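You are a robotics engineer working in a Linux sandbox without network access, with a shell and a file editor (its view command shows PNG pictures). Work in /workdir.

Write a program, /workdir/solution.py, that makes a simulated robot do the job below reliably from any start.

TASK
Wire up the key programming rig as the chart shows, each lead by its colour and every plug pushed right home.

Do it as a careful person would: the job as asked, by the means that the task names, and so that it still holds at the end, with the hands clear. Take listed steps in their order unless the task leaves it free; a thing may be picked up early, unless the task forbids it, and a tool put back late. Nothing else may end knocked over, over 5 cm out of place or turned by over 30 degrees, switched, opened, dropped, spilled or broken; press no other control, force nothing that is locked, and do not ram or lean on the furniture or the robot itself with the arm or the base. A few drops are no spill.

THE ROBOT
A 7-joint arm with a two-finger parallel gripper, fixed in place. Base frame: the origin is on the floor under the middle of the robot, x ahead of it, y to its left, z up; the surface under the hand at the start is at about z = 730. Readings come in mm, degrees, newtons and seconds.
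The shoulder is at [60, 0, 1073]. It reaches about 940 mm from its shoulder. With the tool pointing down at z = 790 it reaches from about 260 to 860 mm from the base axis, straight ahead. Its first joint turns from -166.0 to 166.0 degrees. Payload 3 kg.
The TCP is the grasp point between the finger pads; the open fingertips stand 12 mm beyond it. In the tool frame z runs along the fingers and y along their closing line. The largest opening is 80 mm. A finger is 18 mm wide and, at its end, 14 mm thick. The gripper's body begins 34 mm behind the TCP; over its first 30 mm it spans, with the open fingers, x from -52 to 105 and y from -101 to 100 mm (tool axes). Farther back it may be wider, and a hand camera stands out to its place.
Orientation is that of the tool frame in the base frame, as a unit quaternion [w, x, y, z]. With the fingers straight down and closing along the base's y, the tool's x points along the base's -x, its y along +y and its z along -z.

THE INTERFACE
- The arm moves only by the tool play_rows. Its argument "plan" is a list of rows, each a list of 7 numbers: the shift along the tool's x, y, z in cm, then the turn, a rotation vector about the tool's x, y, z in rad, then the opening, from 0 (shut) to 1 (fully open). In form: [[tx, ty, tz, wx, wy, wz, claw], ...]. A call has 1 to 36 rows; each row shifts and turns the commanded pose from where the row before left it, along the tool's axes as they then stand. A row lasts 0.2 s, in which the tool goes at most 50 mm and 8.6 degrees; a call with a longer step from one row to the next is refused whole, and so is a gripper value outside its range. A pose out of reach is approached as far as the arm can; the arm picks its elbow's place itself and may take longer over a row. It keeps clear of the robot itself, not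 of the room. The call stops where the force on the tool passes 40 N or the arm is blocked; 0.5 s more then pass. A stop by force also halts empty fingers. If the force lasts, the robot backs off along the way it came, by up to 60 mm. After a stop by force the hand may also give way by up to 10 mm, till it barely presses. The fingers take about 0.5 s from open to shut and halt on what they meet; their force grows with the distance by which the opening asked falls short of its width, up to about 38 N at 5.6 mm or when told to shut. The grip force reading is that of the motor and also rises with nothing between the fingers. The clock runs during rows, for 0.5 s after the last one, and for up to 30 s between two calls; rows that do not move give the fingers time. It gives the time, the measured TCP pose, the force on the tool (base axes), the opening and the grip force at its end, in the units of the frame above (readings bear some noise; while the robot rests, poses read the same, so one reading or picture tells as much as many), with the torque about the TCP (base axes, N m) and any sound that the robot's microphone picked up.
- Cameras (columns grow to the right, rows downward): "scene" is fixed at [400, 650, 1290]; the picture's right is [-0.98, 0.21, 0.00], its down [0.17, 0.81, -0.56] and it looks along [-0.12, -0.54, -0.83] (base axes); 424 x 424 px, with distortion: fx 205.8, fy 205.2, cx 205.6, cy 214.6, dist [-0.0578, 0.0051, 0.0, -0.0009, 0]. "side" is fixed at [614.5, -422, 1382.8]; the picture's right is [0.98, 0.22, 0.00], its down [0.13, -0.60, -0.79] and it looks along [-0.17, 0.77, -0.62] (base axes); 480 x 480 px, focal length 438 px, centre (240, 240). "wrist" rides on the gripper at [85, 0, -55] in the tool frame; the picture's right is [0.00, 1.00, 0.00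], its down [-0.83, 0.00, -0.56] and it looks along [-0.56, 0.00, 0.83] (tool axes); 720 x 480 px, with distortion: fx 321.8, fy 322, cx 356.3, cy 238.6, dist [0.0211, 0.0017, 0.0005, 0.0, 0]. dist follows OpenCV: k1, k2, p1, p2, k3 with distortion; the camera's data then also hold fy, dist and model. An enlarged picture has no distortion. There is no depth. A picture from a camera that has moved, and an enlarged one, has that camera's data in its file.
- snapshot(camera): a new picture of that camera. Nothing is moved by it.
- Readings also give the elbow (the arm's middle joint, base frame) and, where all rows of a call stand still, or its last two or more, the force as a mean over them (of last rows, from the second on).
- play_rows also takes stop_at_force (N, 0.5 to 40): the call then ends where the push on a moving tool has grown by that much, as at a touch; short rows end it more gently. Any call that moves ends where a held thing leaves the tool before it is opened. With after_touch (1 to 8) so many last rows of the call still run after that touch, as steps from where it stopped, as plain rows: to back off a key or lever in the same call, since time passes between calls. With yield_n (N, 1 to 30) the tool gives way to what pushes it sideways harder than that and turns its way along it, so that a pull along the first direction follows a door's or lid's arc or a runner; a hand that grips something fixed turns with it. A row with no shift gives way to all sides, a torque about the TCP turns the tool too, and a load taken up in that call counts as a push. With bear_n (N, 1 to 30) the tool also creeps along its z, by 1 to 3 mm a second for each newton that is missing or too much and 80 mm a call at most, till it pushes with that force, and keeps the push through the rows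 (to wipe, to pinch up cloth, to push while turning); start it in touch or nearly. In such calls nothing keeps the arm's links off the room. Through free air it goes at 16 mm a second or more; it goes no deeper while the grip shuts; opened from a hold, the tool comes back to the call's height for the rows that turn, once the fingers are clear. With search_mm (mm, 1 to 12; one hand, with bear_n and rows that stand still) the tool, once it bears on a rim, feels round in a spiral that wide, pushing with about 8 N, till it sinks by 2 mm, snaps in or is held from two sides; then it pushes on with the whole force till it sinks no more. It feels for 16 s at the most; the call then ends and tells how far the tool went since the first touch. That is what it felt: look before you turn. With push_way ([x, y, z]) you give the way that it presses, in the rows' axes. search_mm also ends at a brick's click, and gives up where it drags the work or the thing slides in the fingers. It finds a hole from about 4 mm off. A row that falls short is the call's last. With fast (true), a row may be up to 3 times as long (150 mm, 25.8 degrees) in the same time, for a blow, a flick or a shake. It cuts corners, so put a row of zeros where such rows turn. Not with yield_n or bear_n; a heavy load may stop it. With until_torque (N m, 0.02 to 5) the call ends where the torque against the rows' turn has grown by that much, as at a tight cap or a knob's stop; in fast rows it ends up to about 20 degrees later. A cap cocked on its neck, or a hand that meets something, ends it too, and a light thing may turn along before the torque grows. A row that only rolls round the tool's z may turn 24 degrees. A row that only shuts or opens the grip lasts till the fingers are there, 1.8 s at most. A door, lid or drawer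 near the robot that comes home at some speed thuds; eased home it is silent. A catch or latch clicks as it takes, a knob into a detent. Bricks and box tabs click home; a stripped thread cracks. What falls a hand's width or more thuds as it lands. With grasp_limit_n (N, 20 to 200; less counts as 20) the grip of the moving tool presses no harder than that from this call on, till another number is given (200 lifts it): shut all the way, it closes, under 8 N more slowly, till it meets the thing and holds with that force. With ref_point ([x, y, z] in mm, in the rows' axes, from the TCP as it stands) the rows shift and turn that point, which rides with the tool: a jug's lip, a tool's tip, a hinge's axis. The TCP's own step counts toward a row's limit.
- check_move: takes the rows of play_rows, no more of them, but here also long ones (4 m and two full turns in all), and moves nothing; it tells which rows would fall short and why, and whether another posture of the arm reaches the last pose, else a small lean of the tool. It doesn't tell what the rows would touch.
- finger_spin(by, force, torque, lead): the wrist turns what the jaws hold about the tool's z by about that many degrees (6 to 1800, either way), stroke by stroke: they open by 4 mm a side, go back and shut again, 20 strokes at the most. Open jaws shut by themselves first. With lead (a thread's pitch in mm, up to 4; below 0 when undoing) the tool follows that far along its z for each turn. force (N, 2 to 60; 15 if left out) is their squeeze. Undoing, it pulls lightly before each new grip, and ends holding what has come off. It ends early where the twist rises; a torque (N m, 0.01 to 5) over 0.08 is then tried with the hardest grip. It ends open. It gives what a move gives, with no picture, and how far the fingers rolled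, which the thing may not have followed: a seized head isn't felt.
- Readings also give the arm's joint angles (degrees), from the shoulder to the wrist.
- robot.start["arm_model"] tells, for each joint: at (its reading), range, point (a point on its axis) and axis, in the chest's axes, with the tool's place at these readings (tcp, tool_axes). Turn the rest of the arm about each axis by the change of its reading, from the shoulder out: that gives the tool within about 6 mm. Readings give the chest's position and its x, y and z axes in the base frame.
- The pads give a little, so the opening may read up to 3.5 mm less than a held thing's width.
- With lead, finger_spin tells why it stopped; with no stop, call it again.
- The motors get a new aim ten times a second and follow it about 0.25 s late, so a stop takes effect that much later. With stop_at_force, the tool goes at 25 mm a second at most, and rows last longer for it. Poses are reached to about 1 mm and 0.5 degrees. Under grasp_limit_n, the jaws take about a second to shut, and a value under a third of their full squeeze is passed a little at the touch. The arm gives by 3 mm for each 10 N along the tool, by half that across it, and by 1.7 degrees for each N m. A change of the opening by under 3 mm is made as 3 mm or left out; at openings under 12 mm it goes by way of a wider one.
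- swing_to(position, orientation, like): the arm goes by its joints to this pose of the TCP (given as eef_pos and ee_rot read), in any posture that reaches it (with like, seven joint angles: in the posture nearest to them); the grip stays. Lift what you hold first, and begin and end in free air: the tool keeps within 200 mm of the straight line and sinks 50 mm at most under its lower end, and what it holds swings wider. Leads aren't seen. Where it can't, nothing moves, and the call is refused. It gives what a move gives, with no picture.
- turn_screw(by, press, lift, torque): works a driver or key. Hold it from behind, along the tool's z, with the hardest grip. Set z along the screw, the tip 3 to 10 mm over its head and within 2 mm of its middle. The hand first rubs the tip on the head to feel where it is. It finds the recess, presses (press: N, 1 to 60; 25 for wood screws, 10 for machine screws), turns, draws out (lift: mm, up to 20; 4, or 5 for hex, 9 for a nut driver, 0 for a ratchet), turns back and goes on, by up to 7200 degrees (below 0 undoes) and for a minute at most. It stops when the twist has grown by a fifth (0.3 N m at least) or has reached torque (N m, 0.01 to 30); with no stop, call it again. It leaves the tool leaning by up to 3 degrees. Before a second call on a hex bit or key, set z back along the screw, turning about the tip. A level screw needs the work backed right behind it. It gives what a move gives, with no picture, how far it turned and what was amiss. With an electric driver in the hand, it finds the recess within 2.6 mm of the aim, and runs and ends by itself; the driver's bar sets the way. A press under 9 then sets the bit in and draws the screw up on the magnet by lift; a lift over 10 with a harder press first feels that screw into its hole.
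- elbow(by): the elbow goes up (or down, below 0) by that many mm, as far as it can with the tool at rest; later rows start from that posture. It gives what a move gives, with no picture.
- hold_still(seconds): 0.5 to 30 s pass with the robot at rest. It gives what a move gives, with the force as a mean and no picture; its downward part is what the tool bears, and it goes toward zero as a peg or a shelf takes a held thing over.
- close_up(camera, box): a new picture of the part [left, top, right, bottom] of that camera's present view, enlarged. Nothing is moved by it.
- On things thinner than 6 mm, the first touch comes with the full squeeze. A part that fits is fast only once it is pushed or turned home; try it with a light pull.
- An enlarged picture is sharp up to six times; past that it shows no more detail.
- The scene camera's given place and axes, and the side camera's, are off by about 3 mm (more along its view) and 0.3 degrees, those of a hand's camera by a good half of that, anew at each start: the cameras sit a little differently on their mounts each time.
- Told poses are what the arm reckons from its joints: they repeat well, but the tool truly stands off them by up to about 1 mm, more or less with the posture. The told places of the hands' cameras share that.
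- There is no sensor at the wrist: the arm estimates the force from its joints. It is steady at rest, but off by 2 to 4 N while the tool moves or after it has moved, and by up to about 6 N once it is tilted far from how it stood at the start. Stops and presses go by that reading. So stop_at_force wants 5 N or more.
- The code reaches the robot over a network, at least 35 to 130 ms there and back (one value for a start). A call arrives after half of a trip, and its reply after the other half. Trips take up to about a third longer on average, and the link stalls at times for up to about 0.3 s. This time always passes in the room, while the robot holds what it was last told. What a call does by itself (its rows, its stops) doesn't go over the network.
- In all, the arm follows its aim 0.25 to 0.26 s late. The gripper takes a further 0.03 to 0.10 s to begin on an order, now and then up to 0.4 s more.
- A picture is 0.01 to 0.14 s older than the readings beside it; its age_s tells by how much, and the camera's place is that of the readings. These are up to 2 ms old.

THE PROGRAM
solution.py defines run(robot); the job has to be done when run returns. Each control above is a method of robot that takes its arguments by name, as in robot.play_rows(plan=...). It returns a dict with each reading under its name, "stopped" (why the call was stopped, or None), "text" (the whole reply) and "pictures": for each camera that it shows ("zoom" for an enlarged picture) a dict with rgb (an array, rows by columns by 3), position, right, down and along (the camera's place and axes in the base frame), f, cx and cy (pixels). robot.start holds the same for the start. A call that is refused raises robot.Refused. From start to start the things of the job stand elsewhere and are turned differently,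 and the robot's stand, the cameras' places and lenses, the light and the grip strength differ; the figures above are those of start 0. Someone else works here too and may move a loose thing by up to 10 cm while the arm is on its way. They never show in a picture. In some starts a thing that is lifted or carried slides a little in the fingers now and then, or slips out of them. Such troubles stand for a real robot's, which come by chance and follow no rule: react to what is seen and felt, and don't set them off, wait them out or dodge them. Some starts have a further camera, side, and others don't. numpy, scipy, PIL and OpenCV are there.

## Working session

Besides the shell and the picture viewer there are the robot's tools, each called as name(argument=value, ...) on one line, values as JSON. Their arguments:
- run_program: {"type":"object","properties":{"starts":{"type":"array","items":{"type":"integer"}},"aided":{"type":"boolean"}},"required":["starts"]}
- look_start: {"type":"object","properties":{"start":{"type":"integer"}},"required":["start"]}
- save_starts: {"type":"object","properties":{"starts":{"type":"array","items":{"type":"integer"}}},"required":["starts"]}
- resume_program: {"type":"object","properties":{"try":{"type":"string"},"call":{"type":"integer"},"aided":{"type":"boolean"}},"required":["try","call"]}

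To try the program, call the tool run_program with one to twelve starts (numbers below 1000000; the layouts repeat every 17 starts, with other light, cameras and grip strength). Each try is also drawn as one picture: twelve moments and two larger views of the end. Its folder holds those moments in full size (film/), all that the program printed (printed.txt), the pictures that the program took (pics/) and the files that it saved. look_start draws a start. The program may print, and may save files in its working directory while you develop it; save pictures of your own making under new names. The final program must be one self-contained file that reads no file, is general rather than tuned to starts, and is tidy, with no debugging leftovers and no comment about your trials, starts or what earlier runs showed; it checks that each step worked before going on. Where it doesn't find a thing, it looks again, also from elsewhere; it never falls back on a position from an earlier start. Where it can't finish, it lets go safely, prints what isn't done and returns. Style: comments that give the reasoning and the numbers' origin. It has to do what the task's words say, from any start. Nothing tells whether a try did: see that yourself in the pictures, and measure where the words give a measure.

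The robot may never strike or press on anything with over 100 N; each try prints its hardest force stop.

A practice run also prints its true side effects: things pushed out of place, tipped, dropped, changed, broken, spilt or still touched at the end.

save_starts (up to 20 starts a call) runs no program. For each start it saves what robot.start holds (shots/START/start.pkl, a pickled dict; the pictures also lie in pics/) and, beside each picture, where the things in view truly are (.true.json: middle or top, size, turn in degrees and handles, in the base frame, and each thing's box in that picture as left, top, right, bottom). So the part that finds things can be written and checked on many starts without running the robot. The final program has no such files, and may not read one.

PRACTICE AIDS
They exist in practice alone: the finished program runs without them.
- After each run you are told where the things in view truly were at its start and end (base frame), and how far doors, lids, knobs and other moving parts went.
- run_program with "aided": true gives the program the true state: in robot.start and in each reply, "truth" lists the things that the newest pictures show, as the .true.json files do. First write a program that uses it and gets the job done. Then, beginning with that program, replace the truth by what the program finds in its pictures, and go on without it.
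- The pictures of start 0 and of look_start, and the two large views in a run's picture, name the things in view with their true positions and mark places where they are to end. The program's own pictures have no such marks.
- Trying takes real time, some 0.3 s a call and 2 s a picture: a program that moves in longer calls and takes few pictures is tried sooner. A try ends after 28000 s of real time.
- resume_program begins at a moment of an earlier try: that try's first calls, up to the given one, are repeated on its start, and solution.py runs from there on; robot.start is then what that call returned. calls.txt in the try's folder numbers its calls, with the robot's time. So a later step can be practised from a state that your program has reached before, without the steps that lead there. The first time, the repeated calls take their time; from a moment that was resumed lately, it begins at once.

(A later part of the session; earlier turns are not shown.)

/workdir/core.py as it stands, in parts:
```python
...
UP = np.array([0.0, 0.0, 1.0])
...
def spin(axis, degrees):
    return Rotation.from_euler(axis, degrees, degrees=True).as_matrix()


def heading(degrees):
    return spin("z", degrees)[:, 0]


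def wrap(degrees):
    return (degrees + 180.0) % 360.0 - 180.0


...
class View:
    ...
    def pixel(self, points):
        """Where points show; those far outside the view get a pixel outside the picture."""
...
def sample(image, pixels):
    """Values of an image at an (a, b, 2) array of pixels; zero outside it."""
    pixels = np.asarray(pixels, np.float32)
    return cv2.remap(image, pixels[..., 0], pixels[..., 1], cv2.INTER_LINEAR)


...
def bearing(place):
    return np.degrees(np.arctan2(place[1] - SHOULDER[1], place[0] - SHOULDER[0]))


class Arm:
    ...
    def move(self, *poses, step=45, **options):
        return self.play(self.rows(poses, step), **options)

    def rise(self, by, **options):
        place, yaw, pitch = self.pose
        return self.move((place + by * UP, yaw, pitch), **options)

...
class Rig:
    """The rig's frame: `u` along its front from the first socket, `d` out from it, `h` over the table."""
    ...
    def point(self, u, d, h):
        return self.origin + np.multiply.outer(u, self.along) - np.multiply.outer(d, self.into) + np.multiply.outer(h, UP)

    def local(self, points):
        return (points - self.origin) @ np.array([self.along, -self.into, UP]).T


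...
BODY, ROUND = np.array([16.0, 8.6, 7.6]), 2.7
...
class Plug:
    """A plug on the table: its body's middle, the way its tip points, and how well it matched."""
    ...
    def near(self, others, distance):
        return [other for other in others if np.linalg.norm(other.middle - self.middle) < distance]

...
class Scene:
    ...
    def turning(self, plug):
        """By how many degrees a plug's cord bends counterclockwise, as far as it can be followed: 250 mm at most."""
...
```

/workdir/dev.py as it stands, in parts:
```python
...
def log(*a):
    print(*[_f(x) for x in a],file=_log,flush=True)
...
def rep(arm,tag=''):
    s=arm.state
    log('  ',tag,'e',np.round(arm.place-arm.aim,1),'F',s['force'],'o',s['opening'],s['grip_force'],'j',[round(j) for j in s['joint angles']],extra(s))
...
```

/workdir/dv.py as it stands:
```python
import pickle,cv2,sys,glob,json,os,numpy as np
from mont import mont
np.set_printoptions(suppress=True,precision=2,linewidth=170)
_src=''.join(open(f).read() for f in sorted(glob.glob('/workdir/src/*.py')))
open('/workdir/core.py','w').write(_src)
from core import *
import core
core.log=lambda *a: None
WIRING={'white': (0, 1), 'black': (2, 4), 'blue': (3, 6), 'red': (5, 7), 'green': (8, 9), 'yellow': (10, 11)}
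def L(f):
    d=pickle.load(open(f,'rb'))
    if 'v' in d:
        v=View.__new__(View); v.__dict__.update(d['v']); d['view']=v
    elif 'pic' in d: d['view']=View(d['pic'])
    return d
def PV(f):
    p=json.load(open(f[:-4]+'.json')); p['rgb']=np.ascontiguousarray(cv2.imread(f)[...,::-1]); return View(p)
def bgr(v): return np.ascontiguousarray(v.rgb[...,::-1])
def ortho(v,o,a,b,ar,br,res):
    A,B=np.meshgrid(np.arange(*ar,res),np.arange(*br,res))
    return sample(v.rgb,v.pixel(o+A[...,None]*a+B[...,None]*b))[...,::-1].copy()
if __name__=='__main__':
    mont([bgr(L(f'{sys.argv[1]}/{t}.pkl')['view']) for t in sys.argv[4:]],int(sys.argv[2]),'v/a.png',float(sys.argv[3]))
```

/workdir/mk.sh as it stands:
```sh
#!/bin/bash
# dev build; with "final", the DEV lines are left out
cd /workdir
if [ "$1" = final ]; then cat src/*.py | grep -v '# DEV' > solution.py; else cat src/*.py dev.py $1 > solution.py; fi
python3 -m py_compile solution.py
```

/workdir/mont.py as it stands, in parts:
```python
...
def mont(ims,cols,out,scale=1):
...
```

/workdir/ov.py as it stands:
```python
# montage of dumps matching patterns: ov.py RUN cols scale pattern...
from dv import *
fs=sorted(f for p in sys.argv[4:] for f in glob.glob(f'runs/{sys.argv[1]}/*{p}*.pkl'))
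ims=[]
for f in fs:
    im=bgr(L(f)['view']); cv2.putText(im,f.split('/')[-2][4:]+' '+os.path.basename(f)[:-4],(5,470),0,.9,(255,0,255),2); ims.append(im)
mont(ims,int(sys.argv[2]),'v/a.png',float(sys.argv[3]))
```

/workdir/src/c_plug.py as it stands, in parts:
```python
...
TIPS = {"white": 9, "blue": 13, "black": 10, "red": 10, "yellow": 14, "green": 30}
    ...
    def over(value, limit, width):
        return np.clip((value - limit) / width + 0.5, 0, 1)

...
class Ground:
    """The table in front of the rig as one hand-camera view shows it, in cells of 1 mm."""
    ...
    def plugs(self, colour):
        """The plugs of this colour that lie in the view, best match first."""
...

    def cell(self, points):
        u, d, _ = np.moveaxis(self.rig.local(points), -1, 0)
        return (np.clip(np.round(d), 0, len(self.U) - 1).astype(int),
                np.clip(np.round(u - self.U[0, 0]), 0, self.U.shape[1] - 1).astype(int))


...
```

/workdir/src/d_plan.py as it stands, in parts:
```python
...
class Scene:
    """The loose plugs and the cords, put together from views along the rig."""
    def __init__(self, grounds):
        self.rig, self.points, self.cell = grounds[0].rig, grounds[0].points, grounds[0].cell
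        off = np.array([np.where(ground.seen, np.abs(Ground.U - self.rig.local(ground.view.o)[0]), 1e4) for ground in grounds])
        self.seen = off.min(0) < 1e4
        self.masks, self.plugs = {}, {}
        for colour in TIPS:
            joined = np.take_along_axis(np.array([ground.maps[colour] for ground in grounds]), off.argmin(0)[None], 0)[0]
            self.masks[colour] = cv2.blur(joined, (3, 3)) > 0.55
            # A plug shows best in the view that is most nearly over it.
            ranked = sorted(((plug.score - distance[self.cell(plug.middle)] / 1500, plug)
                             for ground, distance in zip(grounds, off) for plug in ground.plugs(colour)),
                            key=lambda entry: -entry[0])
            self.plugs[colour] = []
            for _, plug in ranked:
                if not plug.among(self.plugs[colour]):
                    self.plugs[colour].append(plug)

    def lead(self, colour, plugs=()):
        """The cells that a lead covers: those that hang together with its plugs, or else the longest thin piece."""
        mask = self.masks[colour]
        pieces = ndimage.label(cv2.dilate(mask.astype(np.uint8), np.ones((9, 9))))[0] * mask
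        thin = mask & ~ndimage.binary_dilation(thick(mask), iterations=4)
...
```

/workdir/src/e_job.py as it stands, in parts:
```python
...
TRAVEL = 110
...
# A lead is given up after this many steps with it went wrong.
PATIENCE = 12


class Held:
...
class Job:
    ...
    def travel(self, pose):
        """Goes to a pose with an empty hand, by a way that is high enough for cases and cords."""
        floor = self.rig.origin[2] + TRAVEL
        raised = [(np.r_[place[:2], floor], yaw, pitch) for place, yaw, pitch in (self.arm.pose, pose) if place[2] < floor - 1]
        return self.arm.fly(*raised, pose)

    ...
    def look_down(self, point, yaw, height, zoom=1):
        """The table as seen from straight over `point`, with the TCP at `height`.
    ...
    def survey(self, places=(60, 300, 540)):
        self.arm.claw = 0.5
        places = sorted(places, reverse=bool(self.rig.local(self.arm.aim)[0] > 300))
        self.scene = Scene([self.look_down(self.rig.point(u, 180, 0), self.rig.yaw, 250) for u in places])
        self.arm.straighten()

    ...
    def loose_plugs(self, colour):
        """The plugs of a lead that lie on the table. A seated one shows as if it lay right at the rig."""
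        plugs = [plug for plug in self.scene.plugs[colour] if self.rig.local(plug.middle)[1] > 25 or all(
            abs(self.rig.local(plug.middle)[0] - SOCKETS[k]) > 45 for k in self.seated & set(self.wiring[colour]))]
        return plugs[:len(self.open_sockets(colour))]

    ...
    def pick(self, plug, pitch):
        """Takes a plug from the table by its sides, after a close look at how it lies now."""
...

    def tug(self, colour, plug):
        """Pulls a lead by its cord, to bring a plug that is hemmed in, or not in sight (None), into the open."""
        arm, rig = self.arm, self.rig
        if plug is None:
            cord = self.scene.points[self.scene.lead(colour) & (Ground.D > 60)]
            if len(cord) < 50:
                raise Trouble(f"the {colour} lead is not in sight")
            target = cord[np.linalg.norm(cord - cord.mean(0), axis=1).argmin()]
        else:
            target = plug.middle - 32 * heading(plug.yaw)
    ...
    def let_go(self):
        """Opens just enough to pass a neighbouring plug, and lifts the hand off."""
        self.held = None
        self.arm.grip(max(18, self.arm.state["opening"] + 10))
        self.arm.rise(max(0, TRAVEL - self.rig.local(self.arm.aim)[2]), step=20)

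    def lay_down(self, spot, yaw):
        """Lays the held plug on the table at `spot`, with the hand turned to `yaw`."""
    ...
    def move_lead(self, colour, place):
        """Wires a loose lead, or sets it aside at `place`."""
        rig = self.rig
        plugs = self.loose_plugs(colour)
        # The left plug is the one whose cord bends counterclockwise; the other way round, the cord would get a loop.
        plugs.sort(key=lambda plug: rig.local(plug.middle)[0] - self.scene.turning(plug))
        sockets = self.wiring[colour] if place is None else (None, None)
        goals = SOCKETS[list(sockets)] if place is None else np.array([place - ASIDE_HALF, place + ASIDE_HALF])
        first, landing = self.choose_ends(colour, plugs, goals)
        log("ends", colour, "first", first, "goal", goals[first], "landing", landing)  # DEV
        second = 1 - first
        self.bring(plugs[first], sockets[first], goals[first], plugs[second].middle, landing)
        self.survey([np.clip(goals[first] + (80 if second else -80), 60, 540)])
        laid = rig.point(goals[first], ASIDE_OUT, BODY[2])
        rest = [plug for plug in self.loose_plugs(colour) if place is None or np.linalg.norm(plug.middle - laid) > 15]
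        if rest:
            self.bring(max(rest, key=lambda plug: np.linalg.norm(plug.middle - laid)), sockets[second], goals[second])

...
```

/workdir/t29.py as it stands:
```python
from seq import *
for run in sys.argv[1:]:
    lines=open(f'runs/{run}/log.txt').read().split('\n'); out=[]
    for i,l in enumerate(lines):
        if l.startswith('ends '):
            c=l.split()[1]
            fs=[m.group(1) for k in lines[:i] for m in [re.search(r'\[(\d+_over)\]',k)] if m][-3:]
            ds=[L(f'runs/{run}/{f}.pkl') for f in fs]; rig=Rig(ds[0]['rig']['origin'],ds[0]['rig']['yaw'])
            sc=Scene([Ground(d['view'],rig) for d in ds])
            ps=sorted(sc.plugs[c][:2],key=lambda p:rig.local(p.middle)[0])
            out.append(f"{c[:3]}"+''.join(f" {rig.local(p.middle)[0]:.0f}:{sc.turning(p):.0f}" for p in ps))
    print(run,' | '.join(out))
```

View /workdir/v/a.png

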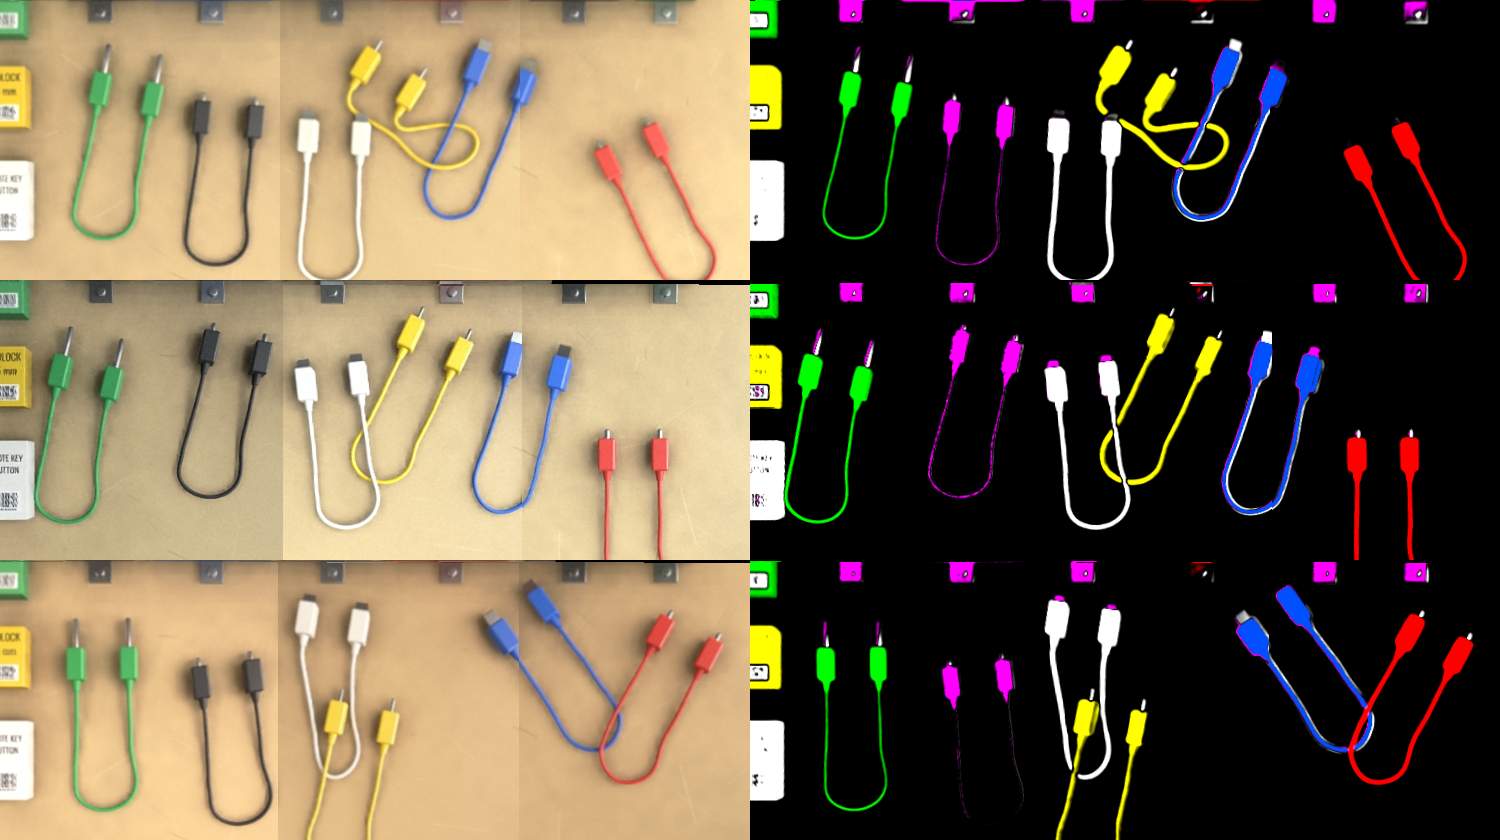

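```bash
cd /workdir && python3 - <<'E'
p='src/d_plan.py'; s=open(p).read()
old=s[s.index("        self.masks, self.plugs = {}, {}"):s.index("            # A plug shows best in the view")]
new='''        self.masks, self.plugs = {}, {}

        def joined(maps):
            return cv2.blur(np.take_along_axis(np.array(maps), off.argmin(0)[None], 0)[0], (3, 3))

        for colour in TIPS:
            self.masks[colour] = joined([ground.maps[colour] for ground in grounds]) > 0.45
'''
s=s.replace(old,new)
s=s.replace('''                    self.plugs[colour].append(plug)

''','''                    self.plugs[colour].append(plug)
        # From afar a black cord takes on the table's hue. It still is a far darker line than any shadow.
        others = ndimage.binary_dilation(np.any([self.masks[name] for name in TIPS if name != "black"], 0), iterations=3)
        self.masks["black"] |= (joined([ground.dark_lines() for ground in grounds]) > 0.45) & ~others

''')
open(p,'w').write(s)
p='src/c_plug.py'; s=open(p).read()
s=s.replace('''    def cell(self, points):
''','''    def dark_lines(self):
        """How much darker than its surroundings each cell of a thin line is, as a log ratio."""
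        light = sample(np.log(self.view.rgb[..., 1].astype(np.float32) + 10), self.view.pixel(self.points))
        return cv2.morphologyEx(light, cv2.MORPH_BLACKHAT, np.ones((11, 11))) * self.seen

    def cell(self, points):
''')
open(p,'w').write(s)
E
python3 - <<'E'
from seq import *
ims=[]
for run,k in (('017_start1',0),('017_start2',0),('017_start7',0),('017_start6',0),('014_start10',0),('014_start3',0)):
    ds=[L(f) for f in sorted(glob.glob(f'runs/{run}/*over.pkl'))[k:k+3]]; rig=Rig(ds[0]['rig']['origin'],ds[0]['rig']['yaw'])
    sc=Scene([Ground(d['view'],rig) for d in ds])
    m=np.zeros(Ground.U.shape+(3,),np.float32)
    for c,col in dict(red=(0,0,255),green=(0,255,0),blue=(255,80,0),yellow=(0,255,255),white=(255,255,255),black=(255,0,255)).items():
        m+=sc.masks[c][...,None]*np.array(col)
    ims+=[np.clip(m,0,255).astype(np.uint8)[:,100:850].copy()]
mont(ims,2,'v/a.png',1)
E
python3 t29.py 017_start1 017_start2 017_start7
```

```text
017_start1 red 508:-25 555:-25 | yel 266:60 311:135 | blu 395:-240 424:240 | gre -0:180 51:-180 | whi 209:5 242:-5 | bla 98:175 151:-185 | blu 312:-245 357:245 | blu 311:-250 357:245 | blu 310:-250 360:250 | blu 302:-255 367:255 | red 606:185 653:-180 | red 603:180 652:-180 | red 603:185 650:-185
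017_start2 red 507:5 559:0 | yel 311:180 358:-180 | blu 410:185 460:-180 | gre -39:185 10:-180 | whi 208:180 260:-175 | bla 109:180 159:-180 | blu 306:175 357:-180 | red 609:180 653:-185
017_start7 yel 237:15 286:10 | blu 402:180 443:-185 | gre -24:180 28:-185 | whi 208:185 259:-165 | bla 98:175 150:-185 | blu 305:180 356:-180 | red 560:175 608:-180 | yel 657:185 704:-190
```

View /workdir/v/a.png

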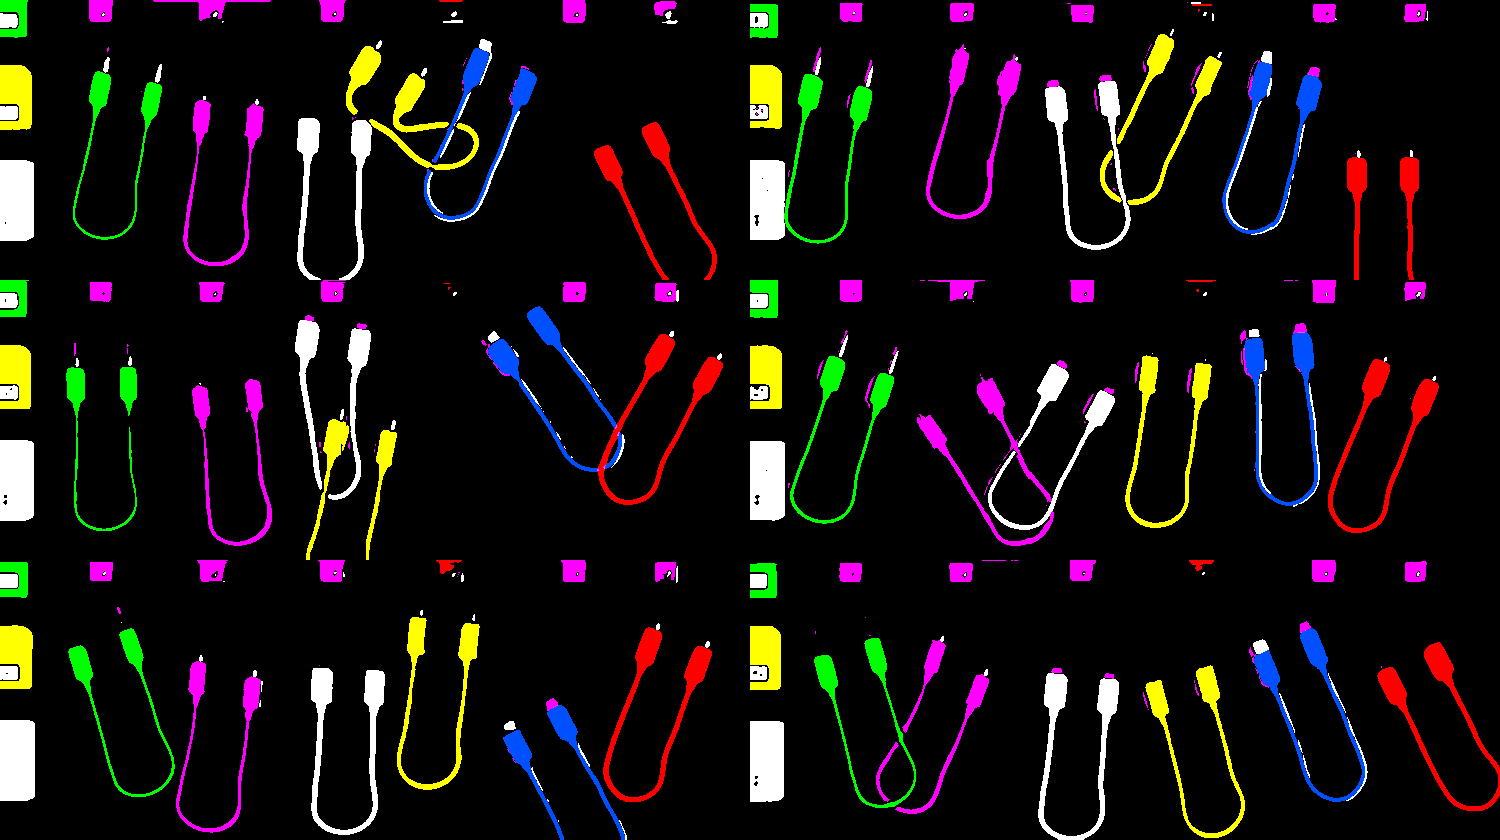

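```bash
cd /workdir && python3 - <<'E'
p='src/e_job.py'; s=open(p).read()
s=s.replace('''        plugs = self.loose_plugs(colour)
        # The left plug is the one whose cord bends counterclockwise; the other way round, the cord would get a loop.
        plugs.sort(key=lambda plug: rig.local(plug.middle)[0] - self.scene.turning(plug))
''','''        plugs = sorted(self.loose_plugs(colour), key=lambda plug: rig.local(plug.middle)[0])
        # The cord bends counterclockwise from the left plug. If it doesn't, the plugs lie crossed and would make a loop.
        if self.scene.turning(plugs[0]) < -120 and self.scene.turning(plugs[1]) > 120:
            plugs.reverse()
''')
s=s.replace('''    def tug(self, colour, plug):
''','''    def roll_over(self, plug, side):
        """Tips a plug over to its left (`side` 1) or right (-1): a fingertip bears on its top and draws it along."""
        arm, across = self.arm, side * heading(plug.yaw + 90)
        arm.claw = 0
        # The shut fingers are 28 mm across; their edge is set on the middle of the top, pressing by 1.5 mm.
        start = np.r_[plug.middle[:2], self.rig.origin[2] + 2 * BODY[1] + 12 - 1.5] + OVER * across
        yaw = bearing(start) + wrap(2 * (plug.yaw - bearing(start))) / 2
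        self.travel((start + 15 * UP, yaw, 0))
        arm.move((start, yaw, 0), step=3)
        rep(arm, "roll0")  # DEV
        # The point of touch goes along an arc about the plug's lower edge, which is past tipping at 50 degrees.
        arm.move((start + 8 * across, yaw, 0), step=2)
        rep(arm, "roll1")  # DEV
        arm.move((start + 16 * across - 3 * UP, yaw, 0), (start + 22 * across - 6 * UP, yaw, 0), step=2)
        rep(arm, "roll2")  # DEV
        self.let_go()

    def tug(self, colour, plug):
''')
s=s.replace("PATIENCE = 12\n","PATIENCE = 12\nOVER = 12\n")
open(p,'w').write(s)
E
cat > x_roll.py <<'E'


def run(robot):
    job = Job(robot); arm = job.arm
    job.rig = rig = Rig(np.array([279.4, 564.6, 729.9]), 45.05); job.last_place = 715
    arm.mount_error = np.array([0.5, -1.9, 0.8])
    job.wiring = {'white': (0, 1), 'black': (2, 4), 'blue': (3, 6), 'red': (5, 7), 'green': (8, 9), 'yellow': (10, 11)}
    job.seated = {0, 8, 9, 10, 11}
    arm.rise(100)
    job.survey([60])
    plug = job.loose_plugs("white")[0]
    for side in (1, 1, -1, -1, -1, -1, 1, 1):
        try:
            job.pick(plug, 10)
        except Trouble as t:
            print(t)
        print("opening", arm.state["opening"])
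        job.lay_down(rig.point(40, 165, BODY[2]), rig.yaw - 50)
        plug = Plug("white", rig.point(40, 165, BODY[2]), rig.yaw - 50, 1)
        plug = plug.near(job.look_down(plug.middle, plug.yaw, TRAVEL, 2).plugs("white"), 30)[0]
        job.roll_over(plug, side)
        new = plug.near(job.look_down(plug.middle, plug.yaw, TRAVEL, 2).plugs("white"), 50)[0]
        print("side", side, "moved", np.round((new.middle - plug.middle) @ spin("z", plug.yaw), 1), wrap(new.yaw - plug.yaw))
        plug = new
E
./mk.sh x_roll.py; awk '$2>469 && $2<477' runs/017_start2/calls.txt | tr '\n' ';'
```

```text
331 469.1 s play_rows;332 470.4 s play_rows;333 472.1 s play_rows;334 472.2 s snapshot;335 474.2 s swing_to;336 476.2 s play_rows;337 476.2 s close_up;
```

resume_program(try="017_start2", call=334, aided=true)

```text
start 2: the program crashed; ended at 493 s after 17 calls; force stops 0; side effects: none; picture: runs/018_start2/film.png
truly, at the start (base frame, mm): green lead middle [124.0, 455.0, 733.0]; green plug middle [195.0, 533.0, 737.0], turned -58.0 degrees; green plug middle [223.0, 489.0, 737.0], turned -58.0 degrees; black lead middle [245.0, 370.0, 734.0]; black plug middle [307.0, 441.0, 737.0], turned -57.0 degrees; black plug middle [335.0, 398.0, 737.0], turned -57.0 degrees; white lead middle [315.0, 258.0, 735.0]; white plug middle [351.0, 346.0, 737.0], turned -39.0 degrees; white plug middle [392.0, 313.0, 737.0], turned -38.0 degrees; yellow lead middle [383.0, 253.0, 734.0]; yellow plug middle [462.0, 309.0, 737.0], turned -70.0 degrees; yellow plug middle [480.0, 260.0, 737.0], turned -70.0 degrees; blue lead middle [446.0, 151.0, 734.0]; blue plug middle [514.0, 220.0, 737.0], turned -60.0 degrees; blue plug middle [540.0, 176.0, 737.0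], turned -60.0 degrees; red lead middle [469.0, 1.0, 733.0]
truly, at the end (base frame, mm): green lead middle [509.0, 192.0, 751.0]; green plug middle [554.0, 285.0, 772.0], turned -45.0 degrees; green plug middle [596.0, 243.0, 772.0], turned -45.0 degrees; black lead middle [250.0, 364.0, 734.0]; black plug middle [309.0, 441.0, 737.0], turned -50.0 degrees; black plug middle [336.0, 397.0, 737.0], turned -54.0 degrees; white lead middle [173.0, 491.0, 744.0]; white plug middle [268.0, 555.0, 772.0], turned -45.0 degrees; white plug middle [225.0, 402.0, 737.0], turned -126.0 degrees; yellow lead middle [592.0, 179.0, 791.0]; yellow plug middle [620.0, 207.0, 772.0], turned -45.0 degrees; yellow plug middle [670.0, 157.0, 772.0], turned -46.0 degrees; blue lead middle [384.0, 200.0, 734.0]; blue plug middle [432.0, 286.0, 737.0], turned -41.0 degrees; blue plug middle [466.0, 248.0, 737.0], turned -43.0 degrees; red lead middle [592.0, -8.0, 734.0]
the white plug lies on its side
opening 14.0
Traceback (most recent call last):
  File "solution.py", line 1411, in run
    plug = plug.near(job.look_down(plug.middle, plug.yaw, TRAVEL, 2).plugs("white"), 30)[0]
           ~~~~~~~~~~~~~~~~~~~~~~~~~~~~~~~~~~~~~~~~~~~~~~~~~~~~~~~~~~~~~~~~~~~~~~~~~~~~~^^^
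IndexError: list index out of range
```

```bash
cd /workdir; cut -c1-200 runs/018_start2/log.txt; python3 ov.py 018_start2 2 0.7 over near h0
```

```text
   [001_over] t 474.6 real 541
   swing e [-0.1  0.   0.3] F [0.6, 0.8, 0.0] o 40.0 0.1 j [62, 4, 3, 125, 7, 70, 17] []
   [002_near] t 478.7 real 544
pick white [ 70.3 156.7   7.6] -46.05 1.0 cost 1.99 twist 0.0 open 27.2 pitch 10
   down e [-0.1 -0.4 -0.1] F [-0.8, 0.3, 0.2] o 27.4 0.1 j [85, 26, -17, 147, -28, 5, 99] []
   [003_h0] t 484.8 real 551
   [004_near] t 493.1 real 564
```

View /workdir/v/a.png

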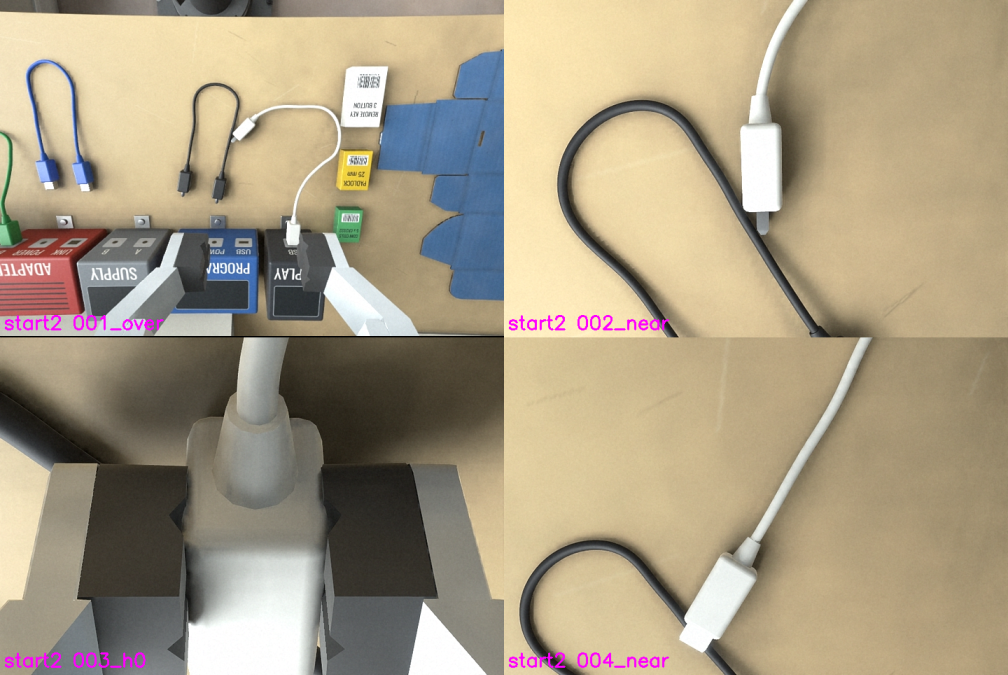

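```bash
cd /workdir && cat > x_roll.py <<'E'


def run(robot):
    job = Job(robot); arm = job.arm
    job.rig = rig = Rig(np.array([279.4, 564.6, 729.9]), 45.05); job.last_place = 715
    arm.mount_error = np.array([0.5, -1.9, 0.8])
    job.wiring = {'white': (0, 1), 'black': (2, 4), 'blue': (3, 6), 'red': (5, 7), 'green': (8, 9), 'yellow': (10, 11)}
    job.seated = {0, 8, 9, 10, 11}
    job.survey([60])
    plug = job.loose_plugs("white")[0]
    def find(plug):
        arm.claw = 0.5
        return plug.near(job.look_down(plug.middle, plug.yaw, TRAVEL, 1.6).plugs("white"), 70)[0]
    for k, side in enumerate((1, 1, -1, -1, -1, -1, 1, 1, 1)):
        try:
            job.pick(plug, 10)
        except Trouble as t:
            pass
        o = arm.state["opening"]
        job.lay_down(rig.point(55, 135, BODY[2]), rig.yaw - 10) if k == 0 else job.let_go()
        plug = find(Plug("white", rig.point(55, 135, BODY[2]), rig.yaw - 10, 1) if k == 0 else plug)
        plug.middle = plug.middle - (2 if o > 15.2 else 0) * UP * 0
        rig.origin[2] -= 2 * (o > 15.2)
        job.roll_over(plug, side)
        rig.origin[2] += 2 * (o > 15.2)
        new = find(plug)
        print("opening", o, "side", side, "moved", np.round((new.middle - plug.middle) @ spin("z", plug.yaw), 1)[:2], round(wrap(new.yaw - plug.yaw)))
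        plug = new
E
./mk.sh x_roll.py
```

```text
(no output)
```

resume_program(try="017_start2", call=334, aided=true)

```text
start 2: the program ran to its end; ended at 689 s after 168 calls; force stops 6, the hardest at 56 N; side effects: none; picture: runs/019_start2/film.png
truly, at the start (base frame, mm): green lead middle [124.0, 455.0, 733.0]; green plug middle [195.0, 533.0, 737.0], turned -58.0 degrees; green plug middle [223.0, 489.0, 737.0], turned -58.0 degrees; black lead middle [245.0, 370.0, 734.0]; black plug middle [307.0, 441.0, 737.0], turned -57.0 degrees; black plug middle [335.0, 398.0, 737.0], turned -57.0 degrees; white lead middle [315.0, 258.0, 735.0]; white plug middle [351.0, 346.0, 737.0], turned -39.0 degrees; white plug middle [392.0, 313.0, 737.0], turned -38.0 degrees; yellow lead middle [383.0, 253.0, 734.0]; yellow plug middle [462.0, 309.0, 737.0], turned -70.0 degrees; yellow plug middle [480.0, 260.0, 737.0], turned -70.0 degrees; blue lead middle [446.0, 151.0, 734.0]; blue plug middle [514.0, 220.0, 737.0], turned -60.0 degrees; blue plug middle [540.0, 176.0, 737.0], turned -60.0 degrees; red lead middle [469.0, 1.0, 733.0]
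truly, at the end (base frame, mm): green lead middle [509.0, 192.0, 751.0]; green plug middle [554.0, 285.0, 772.0], turned -45.0 degrees; green plug middle [596.0, 243.0, 772.0], turned -45.0 degrees; black lead middle [251.0, 359.0, 734.0]; black plug middle [322.0, 417.0, 737.0], turned -62.0 degrees; black plug middle [335.0, 397.0, 737.0], turned -55.0 degrees; white lead middle [191.0, 479.0, 744.0]; white plug middle [268.0, 555.0, 772.0], turned -46.0 degrees; white plug middle [275.0, 420.0, 739.0], turned -107.0 degrees; yellow lead middle [592.0, 179.0, 791.0]; yellow plug middle [620.0, 207.0, 772.0], turned -45.0 degrees; yellow plug middle [670.0, 157.0, 772.0], turned -46.0 degrees; blue lead middle [384.0, 200.0, 734.0]; blue plug middle [432.0, 286.0, 737.0], turned -41.0 degrees; blue plug middle [466.0, 248.0, 737.0], turned -43.0 degrees; red lead middle [592.0, -8.0, 734.0]
opening 14.4 side 1 moved [-1.8  3.5] 4
opening 16.6 side 1 moved [2.8 6.1] 9
opening 16.2 side -1 moved [7.6 1.5] -1
opening 16.2 side -1 moved [-4.9 -1.5] 3
opening 16.2 side -1 moved [ 1.1 -1.4] 3
opening 16.2 side -1 moved [1.2 2.6] 1
opening 16.6 side 1 moved [8.1 4.3] 8
opening 16.2 side 1 moved [3.3 2. ] 5
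opening 16.2 side 1 moved [2.6 5.3] 4
```

```bash
cd /workdir && grep -E "roll|pick|blocked" runs/019_start2/log.txt | sed -E 's/ j \[[^]]*\]//' | cut -c1-150; python3 ov.py 019_start2 6 0.4 near
```

```text
pick white [ 71.3 155.7   7.6] -46.05 1.0 cost 2.0 twist 0.0 open 27.2 pitch 10
   roll0 e [-0.   0.  -0.1] F [-1.2, 0.2, 0.0] o 0.0 22.3 []
   roll1 e [0.1 0.2 0.1] F [0.6, -0.1, -1.4] o 0.0 22.9 []
   roll2 e [0. 0. 0.] F [0.7, 1.6, -0.4] o 0.0 0.1 ['stops so far: 1, the hardest at 40 N', 'stopped in row 3: the force on the tool passed its limit 
pick white [ 75.5 118.2   7.6] -59.05 0.87 cost 2.0 twist -20.0 open 34.86 pitch 10
   roll0 e [0.4 0.1 1.5] F [-1.3, -2.7, 6.8] o 0.0 23.2 ['stops so far: 1, the hardest at 40 N']
   roll1 e [ 0.1 -0.8  1.5] F [-1.8, -4.5, 7.8] o 0.0 23.2 ['stops so far: 1, the hardest at 40 N']
   roll2 e [0. 0. 0.] F [0.5, -0.1, 2.7] o 0.0 0.3 ['stops so far: 2, the hardest at 40 N', 'stopped in row 5: the force on the tool passed its limit 
pick white [ 79.1 116.6   7.6] 122.95 0.83 cost 0.88 twist 0.0 open 27.2 pitch 10
   roll0 e [-0.5  0.7  1.5] F [-0.1, -1.3, 5.2] o 0.0 24.4 ['stops so far: 2, the hardest at 40 N']
   roll1 e [-0.   2.3  3.4] F [0.8, 3.2, 9.0] o 0.0 24.3 ['stops so far: 2, the hardest at 40 N']
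   roll2 e [0.2 0.7 0.5] F [0.8, 0.1, 2.4] o 0.0 23.8 ['stops so far: 2, the hardest at 40 N']
pick white [ 88.3 108.7   7.6] -59.05 0.89 cost 1.66 twist -10.0 open 30.64 pitch 10
   roll0 e [-0.4  0.8  1.5] F [-0.5, -1.2, 4.3] o 0.0 23.2 ['stops so far: 2, the hardest at 40 N']
   roll1 e [1.1 1.9 2.9] F [-0.1, 0.4, 7.1] o 0.0 23.3 ['stops so far: 2, the hardest at 40 N']
   roll2 e [ 0.3  0.4 -0.3] F [-0.4, 0.9, -1.4] o 0.0 23.3 ['stops so far: 2, the hardest at 40 N']
pick white [ 92.9 112.1   7.6] -63.05 0.89 cost 2.01 twist -10.0 open 30.64 pitch 10
   roll0 e [0.3 0.8 1.5] F [-0.3, -1.1, 4.0] o 0.0 23.6 ['stops so far: 2, the hardest at 40 N']
   roll1 e [0.9 1.7 2.7] F [2.2, 0.5, 5.6] o 0.0 22.9 ['stops so far: 2, the hardest at 40 N']
   roll2 e [ 0.5  0.5 -0.3] F [0.2, -0.8, 0.4] o 0.0 22.7 ['stops so far: 2, the hardest at 40 N']
pick white [ 96.3 115.3   7.6] -64.05 0.88 cost 1.34 twist 0.0 open 27.2 pitch 10
   roll0 e [0.2 0.5 1.5] F [-0.6, -1.1, 4.3] o 0.0 24.5 ['stops so far: 2, the hardest at 40 N']
   roll1 e [0.9 2.2 3.3] F [-1.7, 2.2, 7.8] o 0.0 23.8 ['stops so far: 2, the hardest at 40 N']
   roll2 e [ 0.  -0.  -0.5] F [-0.1, 1.6, -1.6] o 0.0 23.9 ['stops so far: 2, the hardest at 40 N']
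pick white [ 92.1 116.2   7.6] -62.05 0.87 cost 1.98 twist -10.0 open 30.64 pitch 10
   roll0 e [0.2 0.5 1.5] F [0.1, -1.3, 4.8] o 0.0 22.7 ['stops so far: 2, the hardest at 40 N']
   roll1 e [ 0.1 -0.1  1.6] F [-2.2, -3.6, 5.9] o 0.0 22.4 ['stops so far: 2, the hardest at 40 N']
   roll2 e [0. 0. 0.] F [-2.2, -5.6, 6.1] o 0.4 0.2 ['stops so far: 3, the hardest at 54 N', 'stopped in row 9: the force on the tool passed its limit
pick white [100.  110.4   7.6] -60.05 0.88 cost 1.76 twist 0.0 open 27.2 pitch 10
   roll0 e [0.2 1.3 1.5] F [-1.7, -2.0, 5.4] o 0.0 22.6 ['stops so far: 3, the hardest at 54 N']
   roll1 e [-0.2 -0.1  1.5] F [-0.4, -3.2, 8.0] o 0.0 23.2 ['stops so far: 3, the hardest at 54 N']
   roll2 e [0. 0. 0.] F [0.3, 0.6, 0.4] o 0.0 0.1 ['stops so far: 4, the hardest at 56 N', 'stopped in row 7: the force on the tool passed its limit a
pick white [ 97.8 110.4   7.6] -59.05 0.87 cost 2.13 twist -10.0 open 30.64 pitch 10
   roll0 e [0.  0.8 1.6] F [-2.1, -0.4, 4.9] o 0.0 22.9 ['stops so far: 4, the hardest at 56 N']
   roll1 e [-2.5 -5.8  1.3] F [-10.2, -19.3, 12.6] o 0.0 23.1 ['stops so far: 4, the hardest at 56 N']
   roll2 e [0. 0. 0.] F [-3.0, -4.2, 5.2] o 0.0 0.5 ['stops so far: 5, the hardest at 56 N', 'stopped in row 4: the force on the tool passed its limit
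```

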